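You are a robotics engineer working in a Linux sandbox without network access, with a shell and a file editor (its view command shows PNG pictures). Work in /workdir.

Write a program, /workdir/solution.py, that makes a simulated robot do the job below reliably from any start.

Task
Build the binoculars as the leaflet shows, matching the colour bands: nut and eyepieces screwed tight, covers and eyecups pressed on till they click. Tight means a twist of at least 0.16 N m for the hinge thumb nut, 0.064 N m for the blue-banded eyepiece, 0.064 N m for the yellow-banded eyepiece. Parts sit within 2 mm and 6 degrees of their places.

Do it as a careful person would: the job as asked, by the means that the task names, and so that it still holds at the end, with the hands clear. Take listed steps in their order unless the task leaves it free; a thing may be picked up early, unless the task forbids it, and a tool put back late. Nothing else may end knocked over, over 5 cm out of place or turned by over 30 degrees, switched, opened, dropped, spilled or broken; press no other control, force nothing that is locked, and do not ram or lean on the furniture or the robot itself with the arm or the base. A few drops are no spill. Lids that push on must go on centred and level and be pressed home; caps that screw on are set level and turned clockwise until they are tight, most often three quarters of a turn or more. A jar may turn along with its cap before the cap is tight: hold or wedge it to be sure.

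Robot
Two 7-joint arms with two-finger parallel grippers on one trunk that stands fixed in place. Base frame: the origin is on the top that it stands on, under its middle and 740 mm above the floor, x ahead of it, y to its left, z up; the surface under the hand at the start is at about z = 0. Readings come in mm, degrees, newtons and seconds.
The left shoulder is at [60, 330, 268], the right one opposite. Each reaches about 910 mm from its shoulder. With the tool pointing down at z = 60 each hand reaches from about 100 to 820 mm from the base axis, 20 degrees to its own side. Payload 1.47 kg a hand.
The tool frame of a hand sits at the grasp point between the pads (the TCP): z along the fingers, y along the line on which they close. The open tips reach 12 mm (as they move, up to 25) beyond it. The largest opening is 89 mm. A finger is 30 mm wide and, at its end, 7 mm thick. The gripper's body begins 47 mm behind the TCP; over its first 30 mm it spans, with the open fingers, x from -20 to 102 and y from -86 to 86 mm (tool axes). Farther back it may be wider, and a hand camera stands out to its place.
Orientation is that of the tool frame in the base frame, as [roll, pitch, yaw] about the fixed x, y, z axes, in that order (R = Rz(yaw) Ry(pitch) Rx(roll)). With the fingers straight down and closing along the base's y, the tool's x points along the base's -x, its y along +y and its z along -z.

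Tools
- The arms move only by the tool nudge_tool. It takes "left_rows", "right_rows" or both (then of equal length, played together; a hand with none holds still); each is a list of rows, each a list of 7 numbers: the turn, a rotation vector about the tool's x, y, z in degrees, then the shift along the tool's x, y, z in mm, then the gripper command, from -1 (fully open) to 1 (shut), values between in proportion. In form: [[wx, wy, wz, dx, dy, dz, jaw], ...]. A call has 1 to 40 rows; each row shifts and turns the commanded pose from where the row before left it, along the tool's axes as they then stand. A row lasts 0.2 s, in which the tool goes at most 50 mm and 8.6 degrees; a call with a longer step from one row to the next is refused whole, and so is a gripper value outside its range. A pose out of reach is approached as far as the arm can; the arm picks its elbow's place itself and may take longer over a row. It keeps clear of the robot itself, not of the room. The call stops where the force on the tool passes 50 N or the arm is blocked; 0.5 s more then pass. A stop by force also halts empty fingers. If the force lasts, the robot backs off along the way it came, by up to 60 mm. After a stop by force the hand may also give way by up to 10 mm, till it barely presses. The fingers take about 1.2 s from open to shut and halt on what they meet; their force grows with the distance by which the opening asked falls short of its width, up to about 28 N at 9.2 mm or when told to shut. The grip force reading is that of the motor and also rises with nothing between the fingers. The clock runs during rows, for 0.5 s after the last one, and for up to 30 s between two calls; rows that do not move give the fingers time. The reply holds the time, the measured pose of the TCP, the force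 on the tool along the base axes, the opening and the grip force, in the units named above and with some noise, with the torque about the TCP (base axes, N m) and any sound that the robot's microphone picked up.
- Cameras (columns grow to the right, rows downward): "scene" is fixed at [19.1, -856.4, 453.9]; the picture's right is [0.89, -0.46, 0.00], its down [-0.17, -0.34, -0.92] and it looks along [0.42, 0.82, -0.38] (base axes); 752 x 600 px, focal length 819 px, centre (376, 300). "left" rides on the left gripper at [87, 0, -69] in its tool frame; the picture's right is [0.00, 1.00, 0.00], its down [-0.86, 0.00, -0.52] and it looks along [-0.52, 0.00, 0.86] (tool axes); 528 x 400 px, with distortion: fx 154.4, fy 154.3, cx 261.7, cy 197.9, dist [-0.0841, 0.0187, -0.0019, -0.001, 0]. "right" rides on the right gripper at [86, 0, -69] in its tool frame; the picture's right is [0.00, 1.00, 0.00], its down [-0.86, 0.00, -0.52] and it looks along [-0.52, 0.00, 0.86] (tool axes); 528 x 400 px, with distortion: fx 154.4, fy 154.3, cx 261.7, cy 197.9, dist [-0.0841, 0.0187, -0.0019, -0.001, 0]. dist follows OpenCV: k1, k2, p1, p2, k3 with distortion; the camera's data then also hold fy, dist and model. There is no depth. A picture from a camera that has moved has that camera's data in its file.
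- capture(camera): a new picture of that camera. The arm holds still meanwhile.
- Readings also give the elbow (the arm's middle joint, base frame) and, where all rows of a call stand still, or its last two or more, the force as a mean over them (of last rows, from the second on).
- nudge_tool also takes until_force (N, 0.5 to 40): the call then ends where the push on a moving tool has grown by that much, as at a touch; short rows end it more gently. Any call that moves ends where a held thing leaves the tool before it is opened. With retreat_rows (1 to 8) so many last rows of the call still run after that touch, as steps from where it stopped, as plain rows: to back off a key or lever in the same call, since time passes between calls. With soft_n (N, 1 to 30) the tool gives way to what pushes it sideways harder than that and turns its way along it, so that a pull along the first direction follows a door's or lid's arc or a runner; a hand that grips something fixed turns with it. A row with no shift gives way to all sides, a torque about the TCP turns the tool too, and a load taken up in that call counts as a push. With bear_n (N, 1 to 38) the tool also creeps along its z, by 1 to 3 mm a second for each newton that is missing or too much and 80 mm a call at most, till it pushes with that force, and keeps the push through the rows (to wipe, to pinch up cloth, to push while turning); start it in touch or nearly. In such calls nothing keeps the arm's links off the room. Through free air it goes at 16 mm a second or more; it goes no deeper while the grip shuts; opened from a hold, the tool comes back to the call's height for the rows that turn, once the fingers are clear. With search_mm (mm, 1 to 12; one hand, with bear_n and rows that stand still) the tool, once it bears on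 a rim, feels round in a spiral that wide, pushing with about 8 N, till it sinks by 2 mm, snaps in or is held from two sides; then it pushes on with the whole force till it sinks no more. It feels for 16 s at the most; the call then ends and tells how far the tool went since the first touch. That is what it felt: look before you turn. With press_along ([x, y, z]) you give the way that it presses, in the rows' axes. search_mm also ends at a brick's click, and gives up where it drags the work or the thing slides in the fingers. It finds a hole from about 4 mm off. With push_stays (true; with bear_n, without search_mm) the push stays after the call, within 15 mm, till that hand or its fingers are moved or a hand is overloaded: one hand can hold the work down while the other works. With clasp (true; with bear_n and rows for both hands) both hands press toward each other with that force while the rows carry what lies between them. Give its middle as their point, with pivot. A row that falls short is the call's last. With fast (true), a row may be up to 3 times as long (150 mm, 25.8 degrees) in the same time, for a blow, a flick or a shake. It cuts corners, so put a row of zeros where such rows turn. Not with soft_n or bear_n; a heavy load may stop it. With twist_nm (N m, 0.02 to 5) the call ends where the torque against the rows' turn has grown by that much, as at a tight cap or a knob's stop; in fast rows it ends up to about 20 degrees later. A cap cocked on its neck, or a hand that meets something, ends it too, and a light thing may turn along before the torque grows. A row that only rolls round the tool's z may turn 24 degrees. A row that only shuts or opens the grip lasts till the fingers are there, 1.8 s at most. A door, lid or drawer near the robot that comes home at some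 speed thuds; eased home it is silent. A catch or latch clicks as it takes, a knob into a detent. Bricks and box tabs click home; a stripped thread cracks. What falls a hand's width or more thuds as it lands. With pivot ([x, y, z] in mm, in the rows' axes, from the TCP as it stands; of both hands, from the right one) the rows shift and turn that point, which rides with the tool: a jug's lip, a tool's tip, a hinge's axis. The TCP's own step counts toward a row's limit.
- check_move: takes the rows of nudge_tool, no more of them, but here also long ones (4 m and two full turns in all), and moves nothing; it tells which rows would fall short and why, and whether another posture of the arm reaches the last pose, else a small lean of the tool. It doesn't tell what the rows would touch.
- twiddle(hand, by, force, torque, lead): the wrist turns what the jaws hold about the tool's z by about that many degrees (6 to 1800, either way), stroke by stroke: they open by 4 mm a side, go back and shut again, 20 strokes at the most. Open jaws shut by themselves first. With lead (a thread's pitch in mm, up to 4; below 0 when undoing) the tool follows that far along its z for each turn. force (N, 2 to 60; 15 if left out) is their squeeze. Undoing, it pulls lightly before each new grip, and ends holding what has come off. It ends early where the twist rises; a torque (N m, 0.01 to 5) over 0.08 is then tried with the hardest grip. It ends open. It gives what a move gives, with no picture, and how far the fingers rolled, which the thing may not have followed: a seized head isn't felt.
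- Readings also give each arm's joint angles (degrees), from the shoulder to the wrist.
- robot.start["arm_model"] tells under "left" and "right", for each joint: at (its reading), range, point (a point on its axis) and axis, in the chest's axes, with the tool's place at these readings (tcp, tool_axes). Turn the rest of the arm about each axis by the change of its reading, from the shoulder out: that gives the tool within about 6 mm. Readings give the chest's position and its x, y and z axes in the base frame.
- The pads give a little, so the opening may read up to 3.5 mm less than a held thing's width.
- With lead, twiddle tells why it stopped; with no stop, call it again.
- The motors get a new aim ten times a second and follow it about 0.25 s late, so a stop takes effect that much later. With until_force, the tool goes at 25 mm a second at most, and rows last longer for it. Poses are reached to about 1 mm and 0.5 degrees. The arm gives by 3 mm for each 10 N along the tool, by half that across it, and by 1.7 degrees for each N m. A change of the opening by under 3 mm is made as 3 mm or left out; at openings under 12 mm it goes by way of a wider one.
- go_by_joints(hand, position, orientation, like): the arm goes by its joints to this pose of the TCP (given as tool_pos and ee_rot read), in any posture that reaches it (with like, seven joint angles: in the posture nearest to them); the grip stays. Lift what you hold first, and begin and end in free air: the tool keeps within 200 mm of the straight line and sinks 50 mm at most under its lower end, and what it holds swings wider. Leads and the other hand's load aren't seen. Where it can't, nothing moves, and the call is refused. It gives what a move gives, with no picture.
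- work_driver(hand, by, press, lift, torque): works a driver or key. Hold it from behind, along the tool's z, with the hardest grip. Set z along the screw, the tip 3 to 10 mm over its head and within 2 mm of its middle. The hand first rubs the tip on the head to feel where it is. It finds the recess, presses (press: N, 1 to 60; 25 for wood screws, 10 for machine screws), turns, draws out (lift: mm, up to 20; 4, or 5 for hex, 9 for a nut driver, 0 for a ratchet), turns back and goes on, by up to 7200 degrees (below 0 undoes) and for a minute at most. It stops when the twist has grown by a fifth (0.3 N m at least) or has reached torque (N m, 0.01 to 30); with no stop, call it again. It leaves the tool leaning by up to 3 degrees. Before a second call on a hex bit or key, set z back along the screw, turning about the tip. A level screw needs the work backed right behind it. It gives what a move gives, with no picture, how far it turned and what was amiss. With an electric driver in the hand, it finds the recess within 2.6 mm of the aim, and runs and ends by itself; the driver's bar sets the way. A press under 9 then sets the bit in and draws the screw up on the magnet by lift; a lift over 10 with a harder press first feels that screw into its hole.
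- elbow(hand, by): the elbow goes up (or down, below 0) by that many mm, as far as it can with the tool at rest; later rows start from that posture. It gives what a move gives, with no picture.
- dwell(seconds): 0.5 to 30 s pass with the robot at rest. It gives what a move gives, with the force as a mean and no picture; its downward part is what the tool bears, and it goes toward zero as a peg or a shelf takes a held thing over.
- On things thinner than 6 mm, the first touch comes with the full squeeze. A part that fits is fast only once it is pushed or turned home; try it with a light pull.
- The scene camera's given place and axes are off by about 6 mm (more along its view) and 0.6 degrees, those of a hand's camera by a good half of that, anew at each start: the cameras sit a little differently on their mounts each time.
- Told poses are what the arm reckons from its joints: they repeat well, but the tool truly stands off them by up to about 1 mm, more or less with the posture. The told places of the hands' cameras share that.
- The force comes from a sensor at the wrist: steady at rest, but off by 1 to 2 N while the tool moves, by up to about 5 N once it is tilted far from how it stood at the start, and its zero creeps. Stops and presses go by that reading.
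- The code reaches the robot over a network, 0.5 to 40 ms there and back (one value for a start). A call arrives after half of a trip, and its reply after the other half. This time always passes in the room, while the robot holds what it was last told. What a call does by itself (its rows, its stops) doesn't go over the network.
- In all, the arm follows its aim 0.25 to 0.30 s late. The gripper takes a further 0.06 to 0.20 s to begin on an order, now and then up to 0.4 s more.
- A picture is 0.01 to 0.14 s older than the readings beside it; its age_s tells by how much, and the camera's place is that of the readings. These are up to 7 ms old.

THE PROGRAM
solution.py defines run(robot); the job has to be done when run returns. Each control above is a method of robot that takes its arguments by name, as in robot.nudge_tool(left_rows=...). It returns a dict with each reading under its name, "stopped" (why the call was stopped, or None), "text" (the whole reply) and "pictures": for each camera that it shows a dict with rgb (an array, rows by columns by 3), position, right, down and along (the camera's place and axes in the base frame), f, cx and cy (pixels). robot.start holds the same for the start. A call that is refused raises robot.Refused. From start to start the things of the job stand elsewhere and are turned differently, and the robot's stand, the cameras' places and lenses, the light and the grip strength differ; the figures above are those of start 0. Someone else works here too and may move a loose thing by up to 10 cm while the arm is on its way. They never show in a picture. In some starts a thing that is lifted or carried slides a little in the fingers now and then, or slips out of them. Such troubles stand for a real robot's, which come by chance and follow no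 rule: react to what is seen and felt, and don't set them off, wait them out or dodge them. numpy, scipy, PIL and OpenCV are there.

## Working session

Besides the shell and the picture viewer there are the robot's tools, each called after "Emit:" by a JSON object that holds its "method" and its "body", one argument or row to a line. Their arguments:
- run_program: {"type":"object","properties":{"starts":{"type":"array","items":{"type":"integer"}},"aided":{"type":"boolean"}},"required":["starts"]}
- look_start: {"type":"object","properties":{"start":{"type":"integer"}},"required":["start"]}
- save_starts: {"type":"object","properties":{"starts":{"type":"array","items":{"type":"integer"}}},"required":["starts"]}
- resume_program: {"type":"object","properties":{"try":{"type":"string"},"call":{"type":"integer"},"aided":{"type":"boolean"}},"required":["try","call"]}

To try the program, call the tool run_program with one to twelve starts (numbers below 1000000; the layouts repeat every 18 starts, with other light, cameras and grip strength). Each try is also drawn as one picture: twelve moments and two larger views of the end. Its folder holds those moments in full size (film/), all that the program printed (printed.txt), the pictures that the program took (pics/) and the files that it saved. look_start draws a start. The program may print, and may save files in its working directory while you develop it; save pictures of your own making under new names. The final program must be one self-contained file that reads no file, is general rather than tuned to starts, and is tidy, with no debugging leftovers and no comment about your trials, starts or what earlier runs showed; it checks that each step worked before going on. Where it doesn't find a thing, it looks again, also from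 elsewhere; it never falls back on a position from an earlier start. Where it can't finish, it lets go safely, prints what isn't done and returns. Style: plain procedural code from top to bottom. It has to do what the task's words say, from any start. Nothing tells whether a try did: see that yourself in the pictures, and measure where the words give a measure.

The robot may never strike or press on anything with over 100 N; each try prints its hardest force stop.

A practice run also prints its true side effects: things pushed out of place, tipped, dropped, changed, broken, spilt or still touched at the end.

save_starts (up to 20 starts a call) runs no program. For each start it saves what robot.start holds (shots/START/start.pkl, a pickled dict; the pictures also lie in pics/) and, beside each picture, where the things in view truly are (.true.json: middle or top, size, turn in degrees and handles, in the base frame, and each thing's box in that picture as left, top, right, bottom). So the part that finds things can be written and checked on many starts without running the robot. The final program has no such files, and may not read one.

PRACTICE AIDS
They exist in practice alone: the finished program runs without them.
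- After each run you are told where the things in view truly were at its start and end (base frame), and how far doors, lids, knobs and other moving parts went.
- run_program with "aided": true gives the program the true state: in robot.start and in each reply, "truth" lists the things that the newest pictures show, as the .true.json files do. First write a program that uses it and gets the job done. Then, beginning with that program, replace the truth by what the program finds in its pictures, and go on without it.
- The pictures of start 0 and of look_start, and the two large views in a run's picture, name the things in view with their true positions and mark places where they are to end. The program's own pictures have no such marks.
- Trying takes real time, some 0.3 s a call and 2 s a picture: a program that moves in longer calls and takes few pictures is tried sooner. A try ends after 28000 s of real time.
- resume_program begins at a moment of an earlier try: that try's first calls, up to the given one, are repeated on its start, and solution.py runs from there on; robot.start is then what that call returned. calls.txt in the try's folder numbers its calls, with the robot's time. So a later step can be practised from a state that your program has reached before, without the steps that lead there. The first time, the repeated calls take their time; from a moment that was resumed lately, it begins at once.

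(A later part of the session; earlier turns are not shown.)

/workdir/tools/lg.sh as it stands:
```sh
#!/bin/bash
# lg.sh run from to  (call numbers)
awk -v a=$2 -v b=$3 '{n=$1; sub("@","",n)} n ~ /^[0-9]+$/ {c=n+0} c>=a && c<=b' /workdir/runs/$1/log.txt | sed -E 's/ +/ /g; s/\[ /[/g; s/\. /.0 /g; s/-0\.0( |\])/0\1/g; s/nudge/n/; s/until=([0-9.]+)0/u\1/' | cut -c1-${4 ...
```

Emit:
{"method": "run_program", "body": {
  "starts": [326,327,329,332,333,334,335,336,338,339,340,341],
  "aided": true
}}

```text
start 326: the program ran to its end; ended at 1717 s after 1034 calls; force stops 0; side effects: none; picture: runs/037_start326/film.png
truly, at the start (base frame, mm): hinge collar middle [498.0, 239.0, 7.0], turned 168.0 degrees; red hinge ring middle [434.0, -379.0, 5.0], turned -117.0 degrees; mounted prism middle [332.0, 194.0, 10.0], turned 56.0 degrees; bare prism middle [237.0, -65.0, 10.0], turned -145.0 degrees; dioptre ring middle [305.0, 93.0, 5.0], turned 4.0 degrees; mounted prism middle [217.0, -2.0, 10.0], turned -24.0 degrees; bare prism middle [453.0, -58.0, 10.0], turned -60.0 degrees; dioptre ring middle [308.0, -206.0, 5.0], turned 115.0 degrees; hinge thumb nut middle [374.0, -193.0, 7.0], turned -8.0 degrees; blue-banded prism cover middle [405.0, 63.0, 29.0], turned -146.0 degrees; blue-banded eyepiece middle [352.0, 285.0, 12.0], turned 83.0 degrees; rubber eyecup middle [199.0, 180.0, 9.0], turned -148.0 degrees; yellow-banded prism cover middle [223.0, -202.0, 29.0], turned -123.0 degrees; yellow-banded eyepiece middle [415.0, -149.0, 12.0], turned -6.0 degrees; rubber eyecup middle [265.0, -417.0, 9.0], turned -82.0 degrees; binocular leaflet middle [608.0, -139.0, 133.0], turned -85.0 degrees
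truly, at the end (base frame, mm): red hinge ring middle [316.0, -50.0, 91.0], turned -136.0 degrees; dioptre ring middle [305.0, -86.0, 134.0], turned 64.0 degrees; dioptre ring middle [305.0, -14.0, 134.0], turned 71.0 degrees; hinge thumb nut middle [316.0, -50.0, 103.0], turned 122.0 degrees; blue-banded prism cover middle [316.0, -4.0, 94.0], turned -90.0 degrees; blue-banded eyepiece middle [305.0, -14.0, 128.0], turned 149.0 degrees; rubber eyecup middle [305.0, -14.0, 149.0], turned -75.0 degrees; yellow-banded prism cover middle [316.0, -96.0, 94.0], turned -90.0 degrees; yellow-banded eyepiece middle [305.0, -86.0, 128.0], turned 119.0 degrees; rubber eyecup middle [305.0, -86.0, 149.0], turned -16.0 degrees
The binoculars are built.

start 327: the program ran to its end; ended at 2103 s after 1138 calls; force stops 0; side effects: none; picture: runs/037_start327/film.png
truly, at the start (base frame, mm): hinge collar middle [278.0, 322.0, 7.0], turned -72.0 degrees; red hinge ring middle [255.0, -103.0, 5.0], turned -45.0 degrees; mounted prism middle [306.0, 200.0, 10.0], turned 52.0 degrees; bare prism middle [243.0, -25.0, 10.0], turned -73.0 degrees; dioptre ring middle [417.0, 47.0, 5.0], turned 89.0 degrees; mounted prism middle [411.0, -133.0, 10.0], turned -16.0 degrees; bare prism middle [369.0, 175.0, 10.0], turned -106.0 degrees; dioptre ring middle [312.0, -75.0, 5.0], turned 164.0 degrees; hinge thumb nut middle [444.0, 195.0, 7.0], turned -5.0 degrees; blue-banded prism cover middle [440.0, 297.0, 29.0], turned 29.0 degrees; blue-banded eyepiece middle [174.0, 345.0, 12.0], turned -127.0 degrees; rubber eyecup middle [332.0, 294.0, 9.0], turned 22.0 degrees; yellow-banded prism cover middle [317.0, -307.0, 29.0], turned -47.0 degrees; yellow-banded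 eyepiece middle [176.0, 20.0, 12.0], turned -174.0 degrees; rubber eyecup middle [420.0, -239.0, 9.0], turned -68.0 degrees; binocular body middle [316.0, 50.0, 57.0], turned -90.0 degrees
truly, at the end (base frame, mm): red hinge ring middle [316.0, 49.0, 91.0], turned 13.0 degrees; mounted prism middle [316.0, 14.0, 73.0], turned -180.0 degrees; bare prism middle [326.0, 3.0, 93.0], turned -91.0 degrees; dioptre ring middle [417.0, 47.0, 5.0], turned 89.0 degrees; mounted prism middle [315.0, 85.0, 73.0], turned 1.0 degrees; bare prism middle [325.0, 95.0, 93.0], turned -89.0 degrees; dioptre ring middle [312.0, -75.0, 5.0], turned 164.0 degrees; hinge thumb nut middle [316.0, 49.0, 103.0], turned 166.0 degrees; blue-banded prism cover middle [316.0, 95.0, 94.0], turned -90.0 degrees; blue-banded eyepiece middle [174.0, 345.0, 12.0], turned -127.0 degrees; rubber eyecup middle [332.0, 294.0, 9.0], turned 22.0 degrees; yellow-banded prism cover middle [316.0, 3.0, 94.0], turned -90.0 degrees; yellow-banded eyepiece middle [176.0, 20.0, 12.0], turned -174.0 degrees; rubber eyecup middle [420.0, -239.0, 9.0], turned -68.0 degrees; ribbed grip ring middle [355.0, -890.0, 13.0], turned -90.0 degrees
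Not done: blue eyepiece not fitted, yellow eyepiece not fitted, dioptre ring not fitted, dioptre ring not fitted, eyecup not fitted, eyecup not fitted

start 329: the program ran to its end; ended at 2341 s after 1304 calls; force stops 0; side effects: none; picture: runs/037_start329/film.png
truly, at the start (base frame, mm): hinge collar middle [463.0, -106.0, 7.0], turned 105.0 degrees; red hinge ring middle [375.0, -472.0, 5.0], turned -104.0 degrees; mounted prism middle [523.0, 179.0, 10.0], turned -175.0 degrees; bare prism middle [461.0, -31.0, 10.0], turned 21.0 degrees; dioptre ring middle [408.0, 86.0, 5.0], turned -161.0 degrees; mounted prism middle [280.0, -288.0, 10.0], turned -170.0 degrees; bare prism middle [218.0, -143.0, 10.0], turned -13.0 degrees; dioptre ring middle [320.0, -418.0, 5.0], turned -72.0 degrees; hinge thumb nut middle [478.0, -191.0, 7.0], turned 28.0 degrees; blue-banded prism cover middle [299.0, 189.0, 29.0], turned -14.0 degrees; blue-banded eyepiece middle [407.0, -160.0, 12.0], turned -32.0 degrees; rubber eyecup middle [225.0, 23.0, 9.0], turned -92.0 degrees; yellow-banded prism cover middle [231.0, -428.0, 29.0], turned -141.0 degrees; yellow-banded eyepiece middle [454.0, 23.0, 12.0], turned 100.0 degrees; rubber eyecup middle [387.0, -363.0, 9.0], turned 30.0 degrees; rework bin middle [660.0, -530.0, 38.0], turned -90.0 degrees
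truly, at the end (base frame, mm): red hinge ring middle [317.0, -101.0, 91.0], turned 66.0 degrees; mounted prism middle [315.0, -65.0, 73.0], turned 0.0 degrees; bare prism middle [461.0, -31.0, 10.0], turned 21.0 degrees; dioptre ring middle [408.0, 86.0, 5.0], turned -161.0 degrees; mounted prism middle [241.0, 340.0, 10.0], turned -105.0 degrees; bare prism middle [218.0, -143.0, 10.0], turned -13.0 degrees; dioptre ring middle [320.0, -418.0, 5.0], turned -72.0 degrees; hinge thumb nut middle [316.0, -101.0, 103.0], turned -68.0 degrees; blue-banded prism cover middle [299.0, 189.0, 29.0], turned -14.0 degrees; blue-banded eyepiece middle [407.0, -160.0, 12.0], turned -32.0 degrees; rubber eyecup middle [225.0, 23.0, 9.0], turned -92.0 degrees; yellow-banded prism cover middle [231.0, -428.0, 29.0], turned -141.0 degrees; yellow-banded eyepiece middle [454.0, 23.0, 12.0], turned 100.0 degrees; rubber eyecup middle [387.0, -363.0, 9.0], turned 30.0 degrees
Not done: mounted prism not fitted, mounted prism not fitted, bare prism not fitted, bare prism not fitted, blue cover not fitted, yellow cover not fitted, blue eyepiece not fitted, yellow eyepiece not fitted, dioptre ring not fitted, dioptre ring not fitted, eyecup not fitted, eyecup not fitted

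start 332: the program ran to its end; ended at 1883 s after 1020 calls; force stops 3, the hardest at 62 N; side effects: none; picture: runs/037_start332/film.png
truly, at the start (base frame, mm): hinge collar middle [241.0, 367.0, 7.0], turned 144.0 degrees; red hinge ring middle [228.0, -17.0, 5.0], turned -30.0 degrees; mounted prism middle [113.0, 17.0, 10.0], turned 27.0 degrees; bare prism middle [121.0, 166.0, 10.0], turned -69.0 degrees; dioptre ring middle [310.0, 278.0, 5.0], turned -80.0 degrees; mounted prism middle [304.0, 106.0, 10.0], turned 13.0 degrees; bare prism middle [351.0, 197.0, 10.0], turned -46.0 degrees; dioptre ring middle [335.0, -171.0, 5.0], turned -19.0 degrees; hinge thumb nut middle [282.0, -240.0, 7.0], turned -151.0 degrees; blue-banded prism cover middle [206.0, 471.0, 29.0], turned 151.0 degrees; blue-banded eyepiece middle [284.0, 12.0, 12.0], turned -74.0 degrees; rubber eyecup middle [120.0, 81.0, 9.0], turned -80.0 degrees; yellow-banded prism cover middle [138.0, -167.0, 29.0], turned -15.0 degrees; yellow-banded eyepiece middle [292.0, -82.0, 12.0], turned 119.0 degrees; rubber eyecup middle [258.0, -177.0, 9.0], turned -108.0 degrees; binocular leaflet middle [506.0, 33.0, 133.0], turned -93.0 degrees
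truly, at the end (base frame, mm): red hinge ring middle [216.0, 99.0, 91.0], turned 26.0 degrees; dioptre ring middle [205.0, 64.0, 134.0], turned 10.0 degrees; dioptre ring middle [205.0, 135.0, 134.0], turned -79.0 degrees; hinge thumb nut middle [216.0, 99.0, 103.0], turned -138.0 degrees; blue-banded prism cover middle [216.0, 145.0, 94.0], turned -90.0 degrees; blue-banded eyepiece middle [205.0, 135.0, 127.0], turned 151.0 degrees; rubber eyecup middle [205.0, 63.0, 149.0], turned 164.0 degrees; yellow-banded prism cover middle [216.0, 53.0, 94.0], turned -90.0 degrees; yellow-banded eyepiece middle [205.0, 63.0, 128.0], turned 95.0 degrees; rubber eyecup middle [205.0, 135.0, 149.0], turned 146.0 degrees; ribbed grip ring middle [255.0, -840.0, 13.0], turned -90.0 degrees; sealed lens paper pack middle [560.0, -720.0, 23.0], turned -85.0 degrees
The binoculars are built.

start 333: the program ran to its end; ended at 1208 s after 694 calls; force stops 0; side effects: none; picture: runs/037_start333/film.png
truly, at the start (base frame, mm): hinge collar middle [397.0, -233.0, 7.0], turned 164.0 degrees; red hinge ring middle [195.0, -330.0, 5.0], turned -76.0 degrees; mounted prism middle [311.0, 97.0, 10.0], turned -167.0 degrees; bare prism middle [226.0, 92.0, 10.0], turned 89.0 degrees; dioptre ring middle [409.0, 165.0, 5.0], turned -35.0 degrees; mounted prism middle [179.0, -100.0, 10.0], turned -138.0 degrees; bare prism middle [110.0, -47.0, 10.0], turned -157.0 degrees; dioptre ring middle [490.0, -46.0, 5.0], turned -75.0 degrees; hinge thumb nut middle [251.0, -139.0, 7.0], turned 136.0 degrees; blue-banded prism cover middle [188.0, 274.0, 29.0], turned -149.0 degrees; blue-banded eyepiece middle [134.0, 131.0, 12.0], turned 170.0 degrees;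 rubber eyecup middle [473.0, 53.0, 9.0], turned 100.0 degrees; yellow-banded prism cover middle [482.0, -293.0, 29.0], turned 124.0 degrees; yellow-banded eyepiece middle [206.0, -234.0, 12.0], turned 31.0 degrees; rubber eyecup middle [407.0, -98.0, 9.0], turned -70.0 degrees; binocular body middle [316.0, -50.0, 57.0], turned -90.0 degrees
truly, at the end (base frame, mm): dioptre ring middle [305.0, -14.0, 134.0], turned -141.0 degrees; dioptre ring middle [305.0, -86.0, 134.0], turned -165.0 degrees; blue-banded prism cover middle [316.0, -4.0, 94.0], turned -90.0 degrees; blue-banded eyepiece middle [305.0, -14.0, 127.0], turned 148.0 degrees; rubber eyecup middle [305.0, -14.0, 149.0], turned 102.0 degrees; yellow-banded prism cover middle [316.0, -96.0, 94.0], turned -90.0 degrees; yellow-banded eyepiece middle [305.0, -86.0, 128.0], turned 89.0 degrees; rubber eyecup middle [305.0, -86.0, 149.0], turned 67.0 degrees
The binoculars are built.

start 334: the program ran to its end; ended at 1470 s after 811 calls; force stops 0; side effects: none; picture: runs/037_start334/film.png
truly, at the start (base frame, mm): hinge collar middle [355.0, 222.0, 7.0], turned 87.0 degrees; red hinge ring middle [397.0, -86.0, 5.0], turned -21.0 degrees; mounted prism middle [106.0, 55.0, 10.0], turned -98.0 degrees; bare prism middle [394.0, 313.0, 10.0], turned -155.0 degrees; dioptre ring middle [180.0, 250.0, 5.0], turned 123.0 degrees; mounted prism middle [277.0, -208.0, 10.0], turned -49.0 degrees; bare prism middle [493.0, -209.0, 10.0], turned 93.0 degrees; dioptre ring middle [247.0, -92.0, 5.0], turned 20.0 degrees; hinge thumb nut middle [135.0, -162.0, 7.0], turned -7.0 degrees; blue-banded prism cover middle [277.0, 114.0, 29.0], turned 100.0 degrees; blue-banded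 eyepiece middle [469.0, -89.0, 12.0], turned -20.0 degrees; rubber eyecup middle [472.0, -33.0, 9.0], turned -92.0 degrees; yellow-banded prism cover middle [395.0, -276.0, 29.0], turned 3.0 degrees; yellow-banded eyepiece middle [358.0, 75.0, 12.0], turned 147.0 degrees; rubber eyecup middle [427.0, 74.0, 9.0], turned -95.0 degrees; binocular body middle [316.0, -50.0, 57.0], turned -90.0 degrees
truly, at the end (base frame, mm): red hinge ring middle [316.0, -50.0, 91.0], turned -116.0 degrees; dioptre ring middle [305.0, -14.0, 134.0], turned -147.0 degrees; dioptre ring middle [305.0, -86.0, 134.0], turned -126.0 degrees; hinge thumb nut middle [316.0, -50.0, 103.0], turned 122.0 degrees; blue-banded prism cover middle [316.0, -4.0, 94.0], turned -90.0 degrees; blue-banded eyepiece middle [305.0, -14.0, 127.0], turned -71.0 degrees; rubber eyecup middle [305.0, -86.0, 149.0], turned -122.0 degrees; yellow-banded prism cover middle [316.0, -96.0, 94.0], turned -90.0 degrees; yellow-banded eyepiece middle [305.0, -86.0, 127.0], turned -50.0 degrees; rubber eyecup middle [305.0, -14.0, 149.0], turned 72.0 degrees
The binoculars are built.

start 335: the program ran to its end; ended at 1300 s after 740 calls; force stops 0; side effects: none; picture: runs/037_start335/film.png
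truly, at the start (base frame, mm): hinge collar middle [339.0, 98.0, 7.0], turned 178.0 degrees; red hinge ring middle [231.0, -319.0, 5.0], turned 1.0 degrees; mounted prism middle [254.0, 182.0, 10.0], turned -36.0 degrees; bare prism middle [48.0, 103.0, 10.0], turned 39.0 degrees; dioptre ring middle [317.0, 330.0, 5.0], turned 166.0 degrees; mounted prism middle [151.0, -51.0, 10.0], turned 73.0 degrees; bare prism middle [229.0, -458.0, 10.0], turned -47.0 degrees; dioptre ring middle [364.0, -415.0, 5.0], turned 144.0 degrees; hinge thumb nut middle [428.0, -90.0, 7.0], turned 127.0 degrees; blue-banded prism cover middle [448.0, 250.0, 29.0], turned 141.0 degrees; blue-banded eyepiece middle [167.0, 12.0, 12.0], turned -54.0 degrees; rubber eyecup middle [236.0, 81.0, 9.0], turned 172.0 degrees; yellow-banded prism cover middle [328.0, -234.0, 29.0], turned 72.0 degrees; yellow-banded eyepiece middle [342.0, 20.0, 12.0], turned 113.0 degrees; rubber eyecup middle [114.0, -131.0, 9.0], turned 178.0 degrees; binocular body middle [266.0, -50.0, 57.0], turned -90.0 degrees
truly, at the end (base frame, mm): red hinge ring middle [266.0, -50.0, 91.0], turned -129.0 degrees; dioptre ring middle [254.0, -86.0, 134.0], turned 150.0 degrees; dioptre ring middle [255.0, -14.0, 134.0], turned -66.0 degrees; hinge thumb nut middle [265.0, -50.0, 103.0], turned 156.0 degrees; blue-banded prism cover middle [265.0, -4.0, 94.0], turned -90.0 degrees; blue-banded eyepiece middle [254.0, -14.0, 128.0], turned -53.0 degrees; rubber eyecup middle [255.0, -86.0, 149.0], turned 50.0 degrees; yellow-banded prism cover middle [266.0, -96.0, 94.0], turned -90.0 degrees; yellow-banded eyepiece middle [255.0, -86.0, 128.0], turned 166.0 degrees; rubber eyecup middle [254.0, -14.0, 149.0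], turned 103.0 degrees
The binoculars are built.

start 336: the program ran to its end; ended at 1491 s after 931 calls; force stops 0; side effects: none; picture: runs/037_start336/film.png
truly, at the start (base frame, mm): hinge collar middle [467.0, 139.0, 7.0], turned 158.0 degrees; red hinge ring middle [447.0, -157.0, 5.0], turned 110.0 degrees; mounted prism middle [309.0, 291.0, 10.0], turned 89.0 degrees; bare prism middle [189.0, 261.0, 10.0], turned 160.0 degrees; dioptre ring middle [192.0, 162.0, 5.0], turned 144.0 degrees; mounted prism middle [121.0, 68.0, 10.0], turned 84.0 degrees; bare prism middle [372.0, -55.0, 10.0], turned -77.0 degrees; dioptre ring middle [114.0, -59.0, 5.0], turned -81.0 degrees; hinge thumb nut middle [398.0, 82.0, 7.0], turned -118.0 degrees; blue-banded prism cover middle [341.0, 478.0, 29.0], turned 103.0 degrees; blue-banded eyepiece middle [487.0, 489.0, 12.0], turned 157.0 degrees; rubber eyecup middle [462.0, 264.0, 9.0], turned -2.0 degrees; yellow-banded prism cover middle [180.0, -201.0, 29.0], turned -1.0 degrees; yellow-banded eyepiece middle [501.0, -77.0, 12.0], turned 105.0 degrees; rubber eyecup middle [299.0, -90.0, 9.0], turned 150.0 degrees; binocular leaflet middle [629.0, 182.0, 133.0], turned -86.0 degrees
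truly, at the end (base frame, mm): red hinge ring middle [317.0, 150.0, 91.0], turned -160.0 degrees; dioptre ring middle [305.0, 186.0, 134.0], turned 159.0 degrees; dioptre ring middle [305.0, 114.0, 134.0], turned 39.0 degrees; hinge thumb nut middle [316.0, 150.0, 103.0], turned -8.0 degrees; blue-banded prism cover middle [317.0, 196.0, 94.0], turned -91.0 degrees; blue-banded eyepiece middle [305.0, 186.0, 128.0], turned 173.0 degrees; rubber eyecup middle [305.0, 114.0, 149.0], turned -121.0 degrees; yellow-banded prism cover middle [316.0, 104.0, 94.0], turned -91.0 degrees; yellow-banded eyepiece middle [305.0, 114.0, 128.0], turned -88.0 degrees; rubber eyecup middle [305.0, 186.0, 149.0], turned -166.0 degrees; ribbed grip ring middle [355.0, -790.0, 13.0], turned -90.0 degrees
The binoculars are built.

start 338: the program ran to its end; ended at 1460 s after 797 calls; force stops 0; side effects: none; picture: runs/037_start338/film.png
truly, at the start (base frame, mm): hinge collar middle [391.0, 148.0, 7.0], turned -24.0 degrees; red hinge ring middle [403.0, -181.0, 5.0], turned 150.0 degrees; mounted prism middle [301.0, 224.0, 10.0], turned -94.0 degrees; bare prism middle [344.0, 329.0, 10.0], turned 34.0 degrees; dioptre ring middle [196.0, 56.0, 5.0], turned 152.0 degrees; mounted prism middle [391.0, 39.0, 10.0], turned 173.0 degrees; bare prism middle [374.0, 98.0, 10.0], turned -82.0 degrees; dioptre ring middle [534.0, -214.0, 5.0], turned 179.0 degrees; hinge thumb nut middle [467.0, -96.0, 7.0], turned 168.0 degrees; blue-banded prism cover middle [256.0, 411.0, 29.0], turned -49.0 degrees; blue-banded eyepiece middle [460.0, 235.0, 12.0], turned 75.0 degrees; rubber eyecup middle [149.0, 168.0, 9.0], turned -43.0 degrees; yellow-banded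 prism cover middle [206.0, -36.0, 29.0], turned -51.0 degrees; yellow-banded eyepiece middle [385.0, -67.0, 12.0], turned 147.0 degrees; rubber eyecup middle [455.0, 125.0, 9.0], turned 51.0 degrees; binocular body middle [316.0, 50.0, 57.0], turned -90.0 degrees
truly, at the end (base frame, mm): red hinge ring middle [316.0, 50.0, 91.0], turned -123.0 degrees; dioptre ring middle [305.0, 86.0, 134.0], turned 167.0 degrees; dioptre ring middle [305.0, 14.0, 134.0], turned 179.0 degrees; hinge thumb nut middle [316.0, 50.0, 103.0], turned -142.0 degrees; blue-banded prism cover middle [316.0, 96.0, 94.0], turned -90.0 degrees; blue-banded eyepiece middle [305.0, 86.0, 128.0], turned 167.0 degrees; rubber eyecup middle [305.0, 14.0, 149.0], turned 45.0 degrees; yellow-banded prism cover middle [316.0, 4.0, 94.0], turned -90.0 degrees; yellow-banded eyepiece middle [305.0, 14.0, 128.0], turned -18.0 degrees; rubber eyecup middle [305.0, 86.0, 149.0], turned 95.0 degrees; ribbed grip ring middle [355.0, -890.0, 13.0], turned -90.0 degrees
The binoculars are built.

start 339: the program ran to its end; ended at 1702 s after 1019 calls; force stops 0; side effects: none; picture: runs/037_start339/film.png
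truly, at the start (base frame, mm): hinge collar middle [240.0, 219.0, 7.0], turned -105.0 degrees; red hinge ring middle [120.0, 154.0, 5.0], turned 21.0 degrees; mounted prism middle [190.0, 62.0, 10.0], turned -37.0 degrees; bare prism middle [339.0, 93.0, 10.0], turned 34.0 degrees; dioptre ring middle [115.0, 254.0, 5.0], turned -51.0 degrees; mounted prism middle [103.0, -8.0, 10.0], turned -49.0 degrees; bare prism middle [298.0, -111.0, 10.0], turned 10.0 degrees; dioptre ring middle [379.0, -179.0, 5.0], turned 86.0 degrees; hinge thumb nut middle [163.0, -70.0, 7.0], turned 126.0 degrees; blue-banded prism cover middle [334.0, 382.0, 29.0], turned -68.0 degrees; blue-banded eyepiece middle [179.0, -14.0, 12.0], turned -36.0 degrees; rubber eyecup middle [343.0, 186.0, 9.0], turned 142.0 degrees; yellow-banded prism cover middle [376.0, -26.0, 29.0], turned 37.0 degrees; yellow-banded eyepiece middle [309.0, -175.0, 12.0], turned -31.0 degrees; rubber eyecup middle [410.0, 86.0, 9.0], turned -149.0 degrees; binocular body middle [266.0, 50.0, 57.0], turned -90.0 degrees
truly, at the end (base frame, mm): red hinge ring middle [266.0, 49.0, 91.0], turned -85.0 degrees; dioptre ring middle [115.0, 254.0, 5.0], turned -51.0 degrees; dioptre ring middle [255.0, 86.0, 134.0], turned -109.0 degrees; hinge thumb nut middle [266.0, 49.0, 103.0], turned 155.0 degrees; blue-banded prism cover middle [266.0, 95.0, 94.0], turned -91.0 degrees; blue-banded eyepiece middle [255.0, 86.0, 128.0], turned -174.0 degrees; rubber eyecup middle [343.0, 186.0, 9.0], turned 142.0 degrees; yellow-banded prism cover middle [265.0, 3.0, 94.0], turned -90.0 degrees; yellow-banded eyepiece middle [255.0, 14.0, 127.0], turned 153.0 degrees; rubber eyecup middle [410.0, 86.0, 9.0], turned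 -149.0 degrees; ribbed grip ring middle [305.0, -890.0, 13.0], turned -90.0 degrees
Not done: dioptre ring not fitted, eyecup not fitted, eyecup not fitted

start 340: the program ran to its end; ended at 1829 s after 1112 calls; force stops 0; side effects: none; picture: runs/037_start340/film.png
truly, at the start (base frame, mm): hinge collar middle [171.0, 252.0, 7.0], turned 169.0 degrees; red hinge ring middle [326.0, 270.0, 5.0], turned 132.0 degrees; mounted prism middle [409.0, 55.0, 10.0], turned -140.0 degrees; bare prism middle [240.0, 230.0, 10.0], turned -2.0 degrees; dioptre ring middle [143.0, 44.0, 5.0], turned -125.0 degrees; mounted prism middle [309.0, -119.0, 10.0], turned 3.0 degrees; bare prism middle [365.0, 123.0, 10.0], turned -148.0 degrees; dioptre ring middle [263.0, -17.0, 5.0], turned 121.0 degrees; hinge thumb nut middle [96.0, -114.0, 7.0], turned -95.0 degrees; blue-banded prism cover middle [99.0, 209.0, 29.0], turned 176.0 degrees; blue-banded eyepiece middle [185.0, 367.0, 12.0], turned -61.0 degrees; rubber eyecup middle [379.0, 339.0, 9.0], turned -52.0 degrees; yellow-banded prism cover middle [202.0, -279.0, 29.0], turned 78.0 degrees; yellow-banded eyepiece middle [368.0, -1.0, 12.0], turned 169.0 degrees; rubber eyecup middle [401.0, -162.0, 9.0], turned 106.0 degrees; binocular leaflet middle [585.0, 97.0, 133.0], turned -94.0 degrees
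truly, at the end (base frame, mm): red hinge ring middle [266.0, 100.0, 91.0], turned -171.0 degrees; dioptre ring middle [255.0, 137.0, 134.0], turned -124.0 degrees; dioptre ring middle [255.0, 65.0, 134.0], turned 0.0 degrees; hinge thumb nut middle [266.0, 101.0, 103.0], turned 102.0 degrees; blue-banded prism cover middle [266.0, 147.0, 94.0], turned -90.0 degrees; blue-banded eyepiece middle [255.0, 137.0, 128.0], turned 162.0 degrees; rubber eyecup middle [255.0, 65.0, 149.0], turned -51.0 degrees; yellow-banded prism cover middle [266.0, 55.0, 94.0], turned -90.0 degrees; yellow-banded eyepiece middle [255.0, 65.0, 128.0], turned 149.0 degrees; rubber eyecup middle [255.0, 137.0, 149.0], turned 45.0 degrees; ribbed grip ring middle [305.0, -840.0, 13.0], turned -90.0 degrees
The binoculars are built.

start 341: the program ran to its end; ended at 1194 s after 679 calls; force stops 0; side effects: none; picture: runs/037_start341/film.png
truly, at the start (base frame, mm): hinge collar middle [260.0, -54.0, 7.0], turned -160.0 degrees; red hinge ring middle [349.0, 187.0, 5.0], turned 149.0 degrees; mounted prism middle [173.0, -13.0, 10.0], turned -12.0 degrees; bare prism middle [412.0, 164.0, 10.0], turned 62.0 degrees; dioptre ring middle [425.0, -50.0, 5.0], turned 116.0 degrees; mounted prism middle [279.0, -117.0, 10.0], turned 161.0 degrees; bare prism middle [446.0, -195.0, 10.0], turned 106.0 degrees; dioptre ring middle [464.0, -312.0, 5.0], turned 124.0 degrees; hinge thumb nut middle [472.0, 22.0, 7.0], turned -45.0 degrees; blue-banded prism cover middle [553.0, 347.0, 29.0], turned -129.0 degrees; blue-banded eyepiece middle [248.0, 210.0, 12.0], turned 147.0 degrees; rubber eyecup middle [403.0, 397.0, 9.0], turned -133.0 degrees; yellow-banded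 prism cover middle [315.0, -331.0, 29.0], turned -90.0 degrees; yellow-banded eyepiece middle [200.0, 65.0, 12.0], turned -41.0 degrees; rubber eyecup middle [414.0, 91.0, 9.0], turned -52.0 degrees; binocular body middle [316.0, 50.0, 57.0], turned -90.0 degrees
truly, at the end (base frame, mm): red hinge ring middle [316.0, 49.0, 91.0], turned -29.0 degrees; dioptre ring middle [305.0, 14.0, 134.0], turned -4.0 degrees; dioptre ring middle [305.0, 86.0, 134.0], turned -161.0 degrees; hinge thumb nut middle [316.0, 49.0, 103.0], turned -23.0 degrees; blue-banded prism cover middle [316.0, 95.0, 94.0], turned -90.0 degrees; blue-banded eyepiece middle [305.0, 85.0, 128.0], turned 162.0 degrees; rubber eyecup middle [305.0, 85.0, 149.0], turned 120.0 degrees; yellow-banded prism cover middle [316.0, 3.0, 94.0], turned -90.0 degrees; yellow-banded eyepiece middle [305.0, 13.0, 128.0], turned -97.0 degrees; rubber eyecup middle [305.0, 13.0, 149.0], turned -9.0 degrees; ribbed grip ring middle [355.0, -890.0, 13.0], turned -90.0 degrees
The binoculars are built.
```

```bash
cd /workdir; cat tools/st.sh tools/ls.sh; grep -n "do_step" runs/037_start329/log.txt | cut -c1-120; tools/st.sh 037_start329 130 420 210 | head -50
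```

```text
#!/bin/bash
# st.sh run from to : traced steps only, short
/workdir/tools/lg.sh $1 ${2:-0} ${3:-99999} 260 | grep -E '^@|left the tool|thud|crack|Traceback|Error' | grep -vE 'look_at.*True|fasten.*True' | sed -E 's/ cpu[0-9]+//; s/\.0\b//g; s/ c[0-9.]+( held\[[^]]*\])?>/>/; s/(feel_in|screw_tight|fasten|take_back|put_down|take|look_at) <[^>]*>.*->/\1 ->/; s/choose_grip.*-> /choose /; s/ F \[.*STOP/ STOP/' | cut -c1-${4:-120}
#!/bin/bash
# ls.sh run from to [width]: compact log lines (max 60)
/workdir/tools/lg.sh $1 $2 $3 330 | sed -E 's/STOP stopped in row ([0-9]+) \([a-z ]*\): (the )?(.{18}).*(heard.*)/STOP\1 \3 \4/; s/STOP stopped in row ([0-9]+) \([a-z ]*\): (the )?(.{18}).*/STOP\1 \3/; s/ M \[[^]]*\]//; s/\.0\b//g; s/ cpu[0-9]+//; s/^(@[0-9]+ [0-9]+s (feel_in|screw_tight|fasten|take_back|put_down|look_at)) <[^>]*>/\1/' | cut -c1-${4:-140} | head -${5:-60}
77:@76 184s do_step collar [ 0.  0. 72.] 105 -> True cpu1
156:@146 322s do_step red ring [ 0.  0. 86.] 105 -> True cpu24
247:@231 489s do_step nut [  0.    0.  103.3] 105 -> True cpu1
1416:@1302 2307s do_step mounted prism [-1.2 35.8 63. ] 89 -> False cpu297
@137 305s take -> True
@143 319s feel_in -> True
@146 322s do_step red ring [0 0 86.] 105 -> True
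@149 327s choose <left seat nut [476.3 -190.8] 0 spec[180 0 0 2.5 0 ]>
@160 347s take -> True
@166 360s feel_in -> True
@222 478s screw_tight -> True
@230 487s touch_top left [315.7 -100 110.1] range(0, 360, 30) 14 -> 0.04
@231 489s do_step nut [0 0 103.3] 105 -> True
@234 496s choose <left seat mounted prism [522.2 178.5] 5 spec[90 0 0 10.5 6 ]>
@244 511s take -> True
@260 538s feel_in -> False
@264 542s take_back -> True
@270 550s take_back -> False
@272 555s get_clear left -> None
@307 626s take_stock [14] -> None
@310 654s choose <left seat mounted prism [280.2 -288.5] 10 spec[270 0 0 10.5 6 ]>
@321 675s take -> True
@377 742s feel_in -> False
@378 746s take_back -> False
@386 760s put_down -> True
@389 764s choose <right seat mounted prism [460 220.] 75 spec[90 0 0 10.5 -6 ]>
@400 783s take -> True
```

```bash
cd /workdir; tools/ls.sh 037_start329 236 272 190
```

```text
 236 503s l n23 [522.5 177 105.6] [94.5 -0.1 -0.2] F [0 0.1 -0.1] gap 53.7 q [-14 15 33 123 -12 45 121] 
 truth look_at mounted prism [523, 179, 10] -175 0 in tool [2.1 0.3 95.6]
@237 503s look_at -> True
 looked <mounted prism [522.5 178.7] 5 fit0.89 sup0.64>
 238 505s l n3 [521.9 184.4 85.2] [94.5 0 -0.2] F [-0.1 -0.1 0.2] gap 53.7 
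 239 506s l n3 u4 [522 185.4 61 ] [94.5 0 -0.2] F [0.3 0.1 0.1] gap 53.7 
 truth take mounted prism [523, 179, 10] -175 0 in tool [-6.5 0.3 51 ]
 measured <mounted prism [522.5 178.7] 4 fit0.89 sup0.67>
 241 508s l n3 u4 [521.7 184.9 49.4] [94.5 0.1 0.2] F [0 -0.3 0.2] gap 53.7 
 242 510s l n6 u4 [522.3 184.8 33.5] [94.5 0.1 0.2] F [0.2 0.1 0 ] gap 53.7 
 243 511s l n1 [522.5 184.5 34.4] [94.5 0.1 0.2] F [-0.1 -0.2 0.2] gap 42 
 truth seat_in_hand mounted prism [523, 179, 10] -175 0 in tool [-5.6 0.2 24.4]
@244 511s take <left seat mounted prism [522.5 178.7] 4 spec[90 0 0 10.5 6 ] c0.4 held[-5.9 0.1 34.3]> -> True
 246 513s l n3 [522.2 184.9 49.4] [94.5 0 0.2] F [-0.5 0 -0.6] gap 42 
 247 519s l n29 [313.9 -69.7 158.2] [-90 0.2 -0.1] F [0.2 -0.1 0.1] gap 42 q [-18 28 82 121 -33 59 -8] 
 truth feel_in mounted prism [314, -64, 129] 0 4 in tool [-5.8 -0.2 29.2]
 249 521s l n8 u4 [315 -69.3 126 ] [-90 0.1 -0.1] F [-0.4 -0.2 0 ] gap 42 
 250 525s l n34 u2.5 [315.1 -69.4 110.5] [-90 0.1 -0.1] F [0.1 -0.4 0.2] gap 42 STOP18 force on the tool 
 251 526s l n2 u2.5 [314.8 -70.4 113 ] [-90 0.1 -0.1] F [-0.2 0.7 -0.5] gap 42 
 252 527s l n2 [315.8 -70.3 112.8] [-90 0.1 -0.1] F [-0.2 0.8 0 ] gap 42 
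 253 530s l n20 u2.5 [315.3 -69.9 107.7] [-90 -0.4 0 ] F [-0.2 0.1 -0.5] gap 42 STOP9 force on the tool 
 254 531s l n2 u2.5 [315.2 -69.7 109.9] [-90 0.1 0.4] F [0 0.2 -0.2] gap 42 
 255 532s l n2 [315.2 -69.7 109.9] [-90 0.1 0.4] F [-0.2 0.6 -0.1] gap 42 
 256 533s l n17 u2.5 [315.6 -69.8 106.7] [-90 0 0.] F [0.2 -0.3 -0.6] gap 42 STOP5 force on the tool 
 257 534s l n2 u2.5 [314.6 -69.6 109.4] [-90 0.1 0 ] F [-0.4 -0.2 -0.2] gap 42 
 258 535s l n2 [313.5 -69.6 109.1] [-90 0.1 0 ] F [0.4 -0.5 0.2] gap 42 
 259 537s l n16 u2.5 [314.5 -69.7 106.5] [-90 0 0.] F [0.5 -0.6 0.5] gap 42 STOP5 force on the tool 
 260 538s l n2 u2.5 [314 -69.2 106.8] [-90 0 0.] F [1 -0.7 0.8] gap 42 STOP2 force on the tool 
@260 538s feel_in [314.7 -70.1 97.4] [-90 0 0.] 26.00 -> False
 261 539s l n16 u2.5 [314 -69.2 106.8] [-90 0 0.] F [0.6 -0.7 0.4] gap 42 STOP3 force on the tool 
 truth let_go mounted prism [314, -63, 77] 0 3 in tool [-6.2 0 29.8]
 263 540s l n1 [314 -69.2 106.7] [-90 0 0.] F [0 -0.2 0.3] gap 54 
 264 542s l n5 [313.9 -68.5 161.6] [-90 0.1 0 ] F [-0.1 0 -0.2] gap 54 
@264 542s take_back [314 -69.2 106.8] [-90 0 0.] -> True
 265 542s l n1 [314 -68.6 161.8] [-90 0 0.] F [0 0.1 -0.1] gap 54 
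 266 544s l n3 [313.4 -69.4 123.6] [-90 0 -0.1] F [0.3 -0.4 0.3] gap 54 
 267 545s l n5 u4 [314.7 -69.7 108.8] [-90 0 0.] F [0.1 -0.1 -0.1] gap 54 
 268 547s l n1 [318.7 -70.1 111.5] [-89.8 0.2 0.5] F [4.5 -0.3 2.6] gap 14.1 
 269 549s l n1 [318.7 -70.1 111.5] [-89.8 0.2 0.5] F [-0.2 -0.1 -0.1] gap 53.7 
 270 550s l n5 [314.6 -69.2 164 ] [-90.3 0.2 0 ] F [0 0 -0.1] gap 53.7 
@270 550s take_back [314 -69.2 106.8] [-90 0 0.] -> False
 272 555s l n11 u8 [314 -68.7 269.9] [-90.3 0.1 0 ] F [0.3 -0.2 0.1] gap 53.7 
@272 555s get_clear left -> None
```

```bash
cd /workdir; grep -n "do_step" runs/037_start327/log.txt | tail -2 | cut -c1-120;  grep -n "do_step" runs/037_start339/log.txt | tail -2| cut -c1-120; grep -n "push passed\|STOP.*N" runs/037_start332/log.txt | grep -v "force on the tool" | cut -c1-200 | head -5; cat tools/slides.py | head -30
```

```text
772:@726 1477s do_step yellow cover [  0.  -46.   59.2] 104 -> True cpu6
1140:@1138 2100s do_step blue eyepiece [-11.  36. 123.] 129 -> False cpu110
704:@608 1085s do_step dioptre ring [-11.  36. 129.] 146 -> True cpu1
1045:@1016 1692s do_step dioptre ring [-11. -36. 129.] 146 -> False cpu91
import sys,glob,re,numpy as np
for d in sorted(glob.glob(f'/workdir/runs/{sys.argv[1]}_*')):
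    print('==',d[-12:]); last=None; call=0
    for l in open(d+'/log.txt'):
        m=re.match(r'\s+(\d+) (\d+)s',l)
        if m: call=int(m[1])
        if 'left the tool' in l: print('  OUT',call,l[12:60].strip(),last and last[0],re.findall(r'STOP(.*)',l)[0][:20],re.findall('heard.*',l))
        m=re.match(r'\s+truth (\S+) (.*?) \[(.*?)\] (\S+) (\S+) in tool \[(.*)\]',l)
        if m:
            v=np.array(m[6].split(),float)
            if m[1]=='seat_in_hand': last=(m[2],v,m[5])
            elif m[1] not in('take','look_at') and last and (np.linalg.norm(v-last[1])>1.6 or (m[1]=='feel_in' and int(m[5])>1)): print('  slide',call,m[1],m[2][:22],np.round(v-last[1],1),'tilt',last[2],m[5],'' if m[2]==last[0] else '(other)')
```

```bash
cd /workdir; python3 tools/slides.py 037 | cut -c1-130 | head -70; tools/st.sh 037_start327 726 1140 170 | head -30; tools/st.sh 037_start339 608 1020 170 | head -24
```

```text
== 037_start326
  slide 265 feel_in bare prism [0.3 0.  3.2] tilt 0 0 
  slide 287 let_go bare prism [ 0.2 -0.5  3. ] tilt 0 0 
  slide 312 feel_in bare prism [-0.4 -0.2  2.6] tilt 0 0 
  slide 371 let_go bare prism [-0.2 -0.3  2.4] tilt 0 0 
  slide 504 feel_in blue-banded prism cove [-0.8  0.5 15. ] tilt 0 1 
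  slide 543 let_go blue-banded prism cove [-1.3  0.9 14.7] tilt 0 1 
  slide 563 feel_in blue-banded prism cove [ 0.  -0.4  7. ] tilt 0 1 
  slide 585 let_go blue-banded prism cove [ 0.4 -0.7 13.1] tilt 0 1 
  slide 712 let_go blue-banded eyepiece [-3.5 -0.2  1.7] tilt 90 1 
  slide 844 let_go yellow-banded eyepiece [ 1.7 -0.2  2.3] tilt 1 0 
  slide 951 feel_in rubber eyecup [-1.2 -0.2  1.5] tilt 0 0 
  OUT 1031 711s r nudge6 [305.4 -86.1 182.5] [89.9  0.2  0. rubber eyecup  stopped in row 6 (r []
== 037_start327
  slide 198 let_go mounted prism [ 0.6 -0.4  2.7] tilt 0 1 
  slide 635 let_go yellow-banded prism co [ 0.8  0.  -1.4] tilt 90 0 
  slide 654 feel_in yellow-banded prism co [ 0.6 -0.5 14.4] tilt 0 5 
  slide 696 let_go yellow-banded prism co [ 0.7 -0.8 14. ] tilt 0 4 
== 037_start329
  OUT 90 s r nudge17 [ 404.4 -351.    88.3] [28.1 -0.5 -0 red hinge ring  stopped in row 6 (r []
  slide 222 let_go hinge thumb nut [0.7 0.5 2. ] tilt 0 0 
  slide 247 feel_in mounted prism [-0.2 -0.4  4.8] tilt 0 4 
  slide 261 let_go mounted prism [-0.6 -0.2  5.4] tilt 0 3 
  slide 403 feel_in mounted prism [ 0.7 -0.2  2.3] tilt 0 1 
  slide 423 let_go mounted prism [ 0.1 -0.4  2.1] tilt 0 1 
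  slide 436 let_go mounted prism [ 0.6 -0.6  5.1] tilt 0 0 
  slide 571 feel_in mounted prism [-0.8 -0.7  1.7] tilt 0 1 
  slide 618 let_go mounted prism [-0.7 -0.4  1.6] tilt 0 1 
  slide 631 let_go mounted prism [-0.4  0.1  3.4] tilt 0 0 
  slide 681 let_go mounted prism [ 0.1 -0.3  2.2] tilt 0 0 
  OUT 853 88s l nudge9 [438.  268.7  95.5] [-9.5  0.3 -0.1 mounted prism  stopped in row 5 (l []
  OUT 960 81s l nudge16 [406.6 278.5  96.7] [-8.4  0.3 -0. mounted prism  stopped in row 14 ( []
  OUT 1212 094s r nudge13 until=4.00 [239.9 340.4  75.9] [7 mounted prism  stopped in row 6 (r []
== 037_start332
  slide 244 let_go hinge thumb nut [ 0.  -0.1  1.7] tilt 0 0 
  slide 796 let_go blue-banded eyepiece [-1.3  0.6  1.6] tilt 0 0 
  slide 885 feel_in dioptre ring [-1.1 -0.6  1.2] tilt 0 0 
  slide 905 feel_in dioptre ring [ 1.7 -1.1  0.7] tilt 0 0 
  OUT 951 77s l nudge9 [205.  136.6 182.6] [-89.9   0.3 rubber eyecup  stopped in row 9 (l []
  OUT 1017 876s l nudge7 [204.6  63.8 182.9] [-90.2  -0. rubber eyecup  stopped in row 7 (l []
== 037_start333
  slide 335 let_go blue-banded prism cove [-0.3 -1.6 -1. ] tilt 90 1 
  slide 383 let_go yellow-banded prism co [-2.   0.  -0.3] tilt 90 0 
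  slide 475 let_go blue-banded eyepiece [-1.9 -0.6  0.6] tilt 1 0 
  slide 519 let_go yellow-banded eyepiece [-0.7 -1.4 -0.9] tilt 90 0 
  OUT 650 45s l nudge6 [305.6 -14.1 183.1] [90.  -0.2 -0.1 rubber eyecup  stopped in row 6 (l []
  OUT 690 00s r nudge2 [306.8 -86.2 183. ] [90.   0.4  0.2 rubber eyecup  stopped in row 2 (r ['heard: snap']
== 037_start334
  slide 86 feel_in red hinge ring [ 0.8  1.2 -0.7] tilt 0 0 
  slide 163 let_go hinge thumb nut [ 2.2 -0.1  0.3] tilt 0 0 
  slide 513 let_go blue-banded eyepiece [1.5 0.1 1.3] tilt 0 0 
  slide 699 let_go dioptre ring [-0.6  1.5  0.8] tilt 0 1 
  slide 716 feel_in dioptre ring [-0.5  1.3  0.8] tilt 0 0 
  OUT 768 09s l nudge4 [304.9 -11.9 200.7] [-90.2  -0.2 rubber eyecup  stopped in row 3 (l []
  OUT 808 63s r nudge4 [305.1 -86.7 202.6] [90.2  0.2  0.1 rubber eyecup  stopped in row 3 (r []
== 037_start335
  slide 158 let_go hinge thumb nut [ 0.8 -0.7  1.2] tilt 0 0 
  slide 400 let_go blue-banded eyepiece [-0.9 -1.7  0.8] tilt 90 0 
  slide 536 let_go yellow-banded eyepiece [-0.7  1.3  1.1] tilt 0 0 
  OUT 676 07s l nudge4 [255.1 -12.5 205.6] [-90.1   0.1 rubber eyecup  stopped in row 3 (l []
  OUT 737 93s r nudge9 [255.3 -85.9 182.3] [-90.   -0. rubber eyecup  stopped in row 9 (r []
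== 037_start336
  slide 228 let_go hinge thumb nut [ 0.3 -0.3  1.7] tilt 0 0 
  slide 860 let_go rubber eyecup [-0.6  1.5  0.2] tilt 0 0 
  OUT 927 83s l nudge2 [305.9 114.  182.6] [90.1  0.1  0.2 rubber eyecup  stopped in row 2 (l ['heard: snap']
== 037_start338
  slide 164 let_go hinge thumb nut [ 1.3 -1.5  0.5] tilt 0 0 
  slide 395 let_go blue-banded prism cove [2.2 0.2 0.7] tilt 90 1 
  slide 627 let_go yellow-banded eyepiece [-2.1 -0.4 -0.7] tilt 0 0 
  OUT 741 75s l nudge8 [305.   85.9 182.7] [-90.   -0.1 rubber eyecup  stopped in row 8 (l []
@726 1477s do_step yellow cover [0 -46 59.2] 104 -> True
@747 1485s choose None
@779 1550s take_stock [14] -> None
@800 1565s choose None
@833 1631s take_stock [14] -> None
@854 1646s choose None
@886 1708s take_stock [14] -> None
@901 1724s choose <right shove blue eyepiece [175.2 344.9] 53 spec[270 -30 -15 2 53]>
@906 1741s shove <right shove blue eyepiece [175 345.1] 53 spec[270 -30 -15 2 53]> -> False
@917 1742s get_clear right -> None
@949 1804s take_stock [14] -> None
@959 1820s choose <right shove blue eyepiece [175.4 345.1] 54 spec[270 -30 -15 2 54]>
@964 1837s shove <right shove blue eyepiece [175.1 345.1] 54 spec[270 -30 -15 2 54]> -> False
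@974 1846s get_clear right -> None
@1009 1918s take_stock [14] -> None
@1031 1936s choose None
@1063 1999s take_stock [14] -> None
@1084 2017s choose None
@1116 2081s take_stock [14] -> None
@1138 2100s choose None
@1138 2100s do_step blue eyepiece [-11 36 123.] 129 -> False
@608 1085s do_step dioptre ring [-11 36 129.] 146 -> True
@637 1097s choose None
@669 1159s take_stock [14] -> None
@698 1174s choose None
@730 1236s take_stock [14] -> None
@759 1254s choose None
@791 1313s take_stock [14] -> None
@820 1327s choose None
@852 1391s take_stock [14] -> None
@881 1405s choose None
@914 1470s take_stock [14] -> None
@917 1483s choose <right move dioptre ring [115.2 252.4] 0 spec[300 -30 0 1.5 7 ]>
@920 1495s look_at -> False
@929 1503s get_clear right -> None
@963 1569s take_stock [14] -> None
@966 1583s choose <right shove dioptre ring [115 252.9] 0 spec[270 -30 28 2 45]>
@969 1595s look_at -> False
@978 1603s get_clear right -> None
@1010 1663s take_stock [14] -> None
@1013 1678s choose <right shove dioptre ring [114.6 253.1] 0 spec[270 -30 -15 2 45]>
@1016 1692s look_at -> False
@1016 1692s do_step dioptre ring [-11 -36 129.] 146 -> False
```

```bash
cd /workdir; tools/ls.sh 037_start327 726 747 260 8; echo; tools/ls.sh 037_start327 900 917 200 14; echo; tools/ls.sh 037_start339 608 637 260 5; tools/ls.sh 037_start339 915 922 220 12
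```

```text
 726 1477s r n5 [316.7 3.7 156.4] [90.3 0.1 -0.3] F [-0.3 -0.3 1.1] gap 70.8 
@726 1477s fasten [0 -46 59.2] . 2 -> True
@726 1477s do_step yellow cover [0 -46 59.2] 104 -> True
 728 1485s r n25 [248.9 -659.5 320.5] [-59.9 0 0 ] F [-0.1 -0.4 0.9] gap 70.8 q [-90 -22 24 121 9 79 -9] 
 SHORT right row 27, 28 (row 27: the arm would meet the robot's body; short by 18 mm and 0 degrees; no clear posture reaches the last pose from here)
 SHORT right row 24, 25, 26, 27, 28 (row 24: the arm would meet the other arm; short by 18 mm and 1 degrees; no clear posture reaches the last pose from here; it does with the tool turned by [9, 12, 0] d
 SHORT right row 24, 25, 26, 27, 28 (row 24: the arm is stretched; short by 71 mm and 4 degrees; no clear posture reaches the last pose from here)
 SHORT right row 26, 27, 28, 29 (row 26: the arm would meet the robot's body; short by 40 mm and 0 degrees; another posture of the arm reaches the last pose)

@901 1724s choose_grip blue eyepiece [-11 36 123.] [0] -> <right shove blue eyepiece [175.2 344.9] 53 spec[270 -30 -15 2 53] c4.7>
 902 1728s r n1 [249.3 -659 319.6] [-59.9 -0.1 0.2] F [-0.4 -0.2 1.1] gap 0 
 903 1737s r n40 [410.5 196.5 126.2] [-41 -25.1 -0.1] F [-0.8 -0.5 0.7] gap 0 q [21 44 38 84 0 58 91] 
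 904 1740s r n11 [175.5 344.4 109.6] [-37.2 -30.4 -0.3] F [-0.5 -0.3 0.9] gap 0 q [44 50 41 82 -2 46 109] 
 truth look_at blue-banded eyepiece [174, 345, 12] -127 90 in tool [48 0 85.]
@905 1740s look_at -> True
 looked <blue eyepiece [175 345.1] 53 fit0.92 sup0.64 p90 r270>
 906 1741s r n4 [168.3 330.2 99.9] [-37.2 -30.4 -4.1] F [-0.3 -0.4 1.3] gap 0 
@906 1741s shove <right shove blue eyepiece [175 345.1] 53 spec[270 -30 -15 2 53] c4.7> -> False
 SHORT right row 1, 2 (row 1: the arm would meet the other arm; short by 36 mm and 0 degrees; no clear posture reaches the last pose from here)
 SHORT right row 1, 2 (row 1: the arm would meet the other arm; short by 40 mm and 0 degrees; no clear posture reaches the last pose from here)
 SHORT right row 1, 2 (row 1: the arm would meet the other arm; short by 33 mm and 0 degrees; no clear posture reaches the last pose from here)
 SHORT right row 1, 2 (row 1: the arm would meet the other arm; short by 27 mm and 0 degrees; no clear posture reaches the last pose from here; it does with the tool turned by [15, 2, 0] degrees about
 SHORT right row 1, 2 (row 1: the arm would meet the other arm; short by 25 mm and 0 degrees; no clear posture reaches the last pose from here; it does with the tool turned by [18, 24, 0] degrees abou

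 608 1085s r n5 [254.7 86.2 210 ] [89.9 0.1 -0.2] F [0.5 0.6 -0.1] gap 46 
@608 1085s fasten [-11 36 129.] . 2 -> True
@608 1085s do_step dioptre ring [-11 36 129.] 146 -> True
 SHORT right row 19, 20, 21, 23 (row 19: the arm would meet the other arm; short by 14 mm and 7 degrees; another posture of the arm reaches the last pose)
 SHORT right row 19, 20, 21, 23 (row 19: the arm would meet the other arm; short by 15 mm and 8 degrees; another posture of the arm reaches the last pose)
 916 1483s l n26 [249.6 658.6 319.6] [60 0 0.1] F [0.2 1 -0.5] gap 88.3 q [-78 -20 15 121 5 78 -5] 
@917 1483s choose_grip dioptre ring [-11 -36 129.] [0] -> <right move dioptre ring [115.2 252.4] 0 spec[300 -30 0 1.5 7 ] c4.2>
 918 1485s r n1 [250 -659.1 319.6] [-60.1 0.2 0 ] F [0.2 0.5 0.2] gap 45.5 
 919 1494s r n40 [183.9 232 155.2] [-59.9 -28.4 0.1] F [0.6 0.3 0.5] gap 45.5 q [26 21 49 120 12 27 121] 
 920 1495s r n5 [114.2 252.3 106.1] [-59.9 -29.9 0.2] F [0.5 0.2 0.7] gap 45.5 
@920 1495s look_at -> False
 looked <dioptre ring [115.2 252.4] 0 fit0.81 sup0.61>
 SHORT right row 1, 2 (row 1: the arm would meet the other arm; short by 3 mm and 0 degrees; no clear posture reaches the last pose from here)
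 SHORT right row 1, 2 (row 1: the arm would meet the other arm; short by 25 mm and 0 degrees; no clear posture reaches the last pose from here)
 SHORT right row 2 (row 2: the arm would meet the other arm; short by 106 mm and 23 degrees; no clear posture reaches the last pose from here; it does with the tool turned by [8, -13, 0] degrees about th
 SHORT right row 1, 2 (row 1: the arm would meet the other arm; short by 12 mm and 0 degrees; no clear posture reaches the last pose from here; it does with the tool turned by [4, 14, 0] degrees about th
 SHORT right row 2 (row 2: the arm would meet the other arm; short by 101 mm and 22 degrees; no clear posture reaches the last pose from here; it does with the tool turned by [4, 14, 0] degrees about the
```

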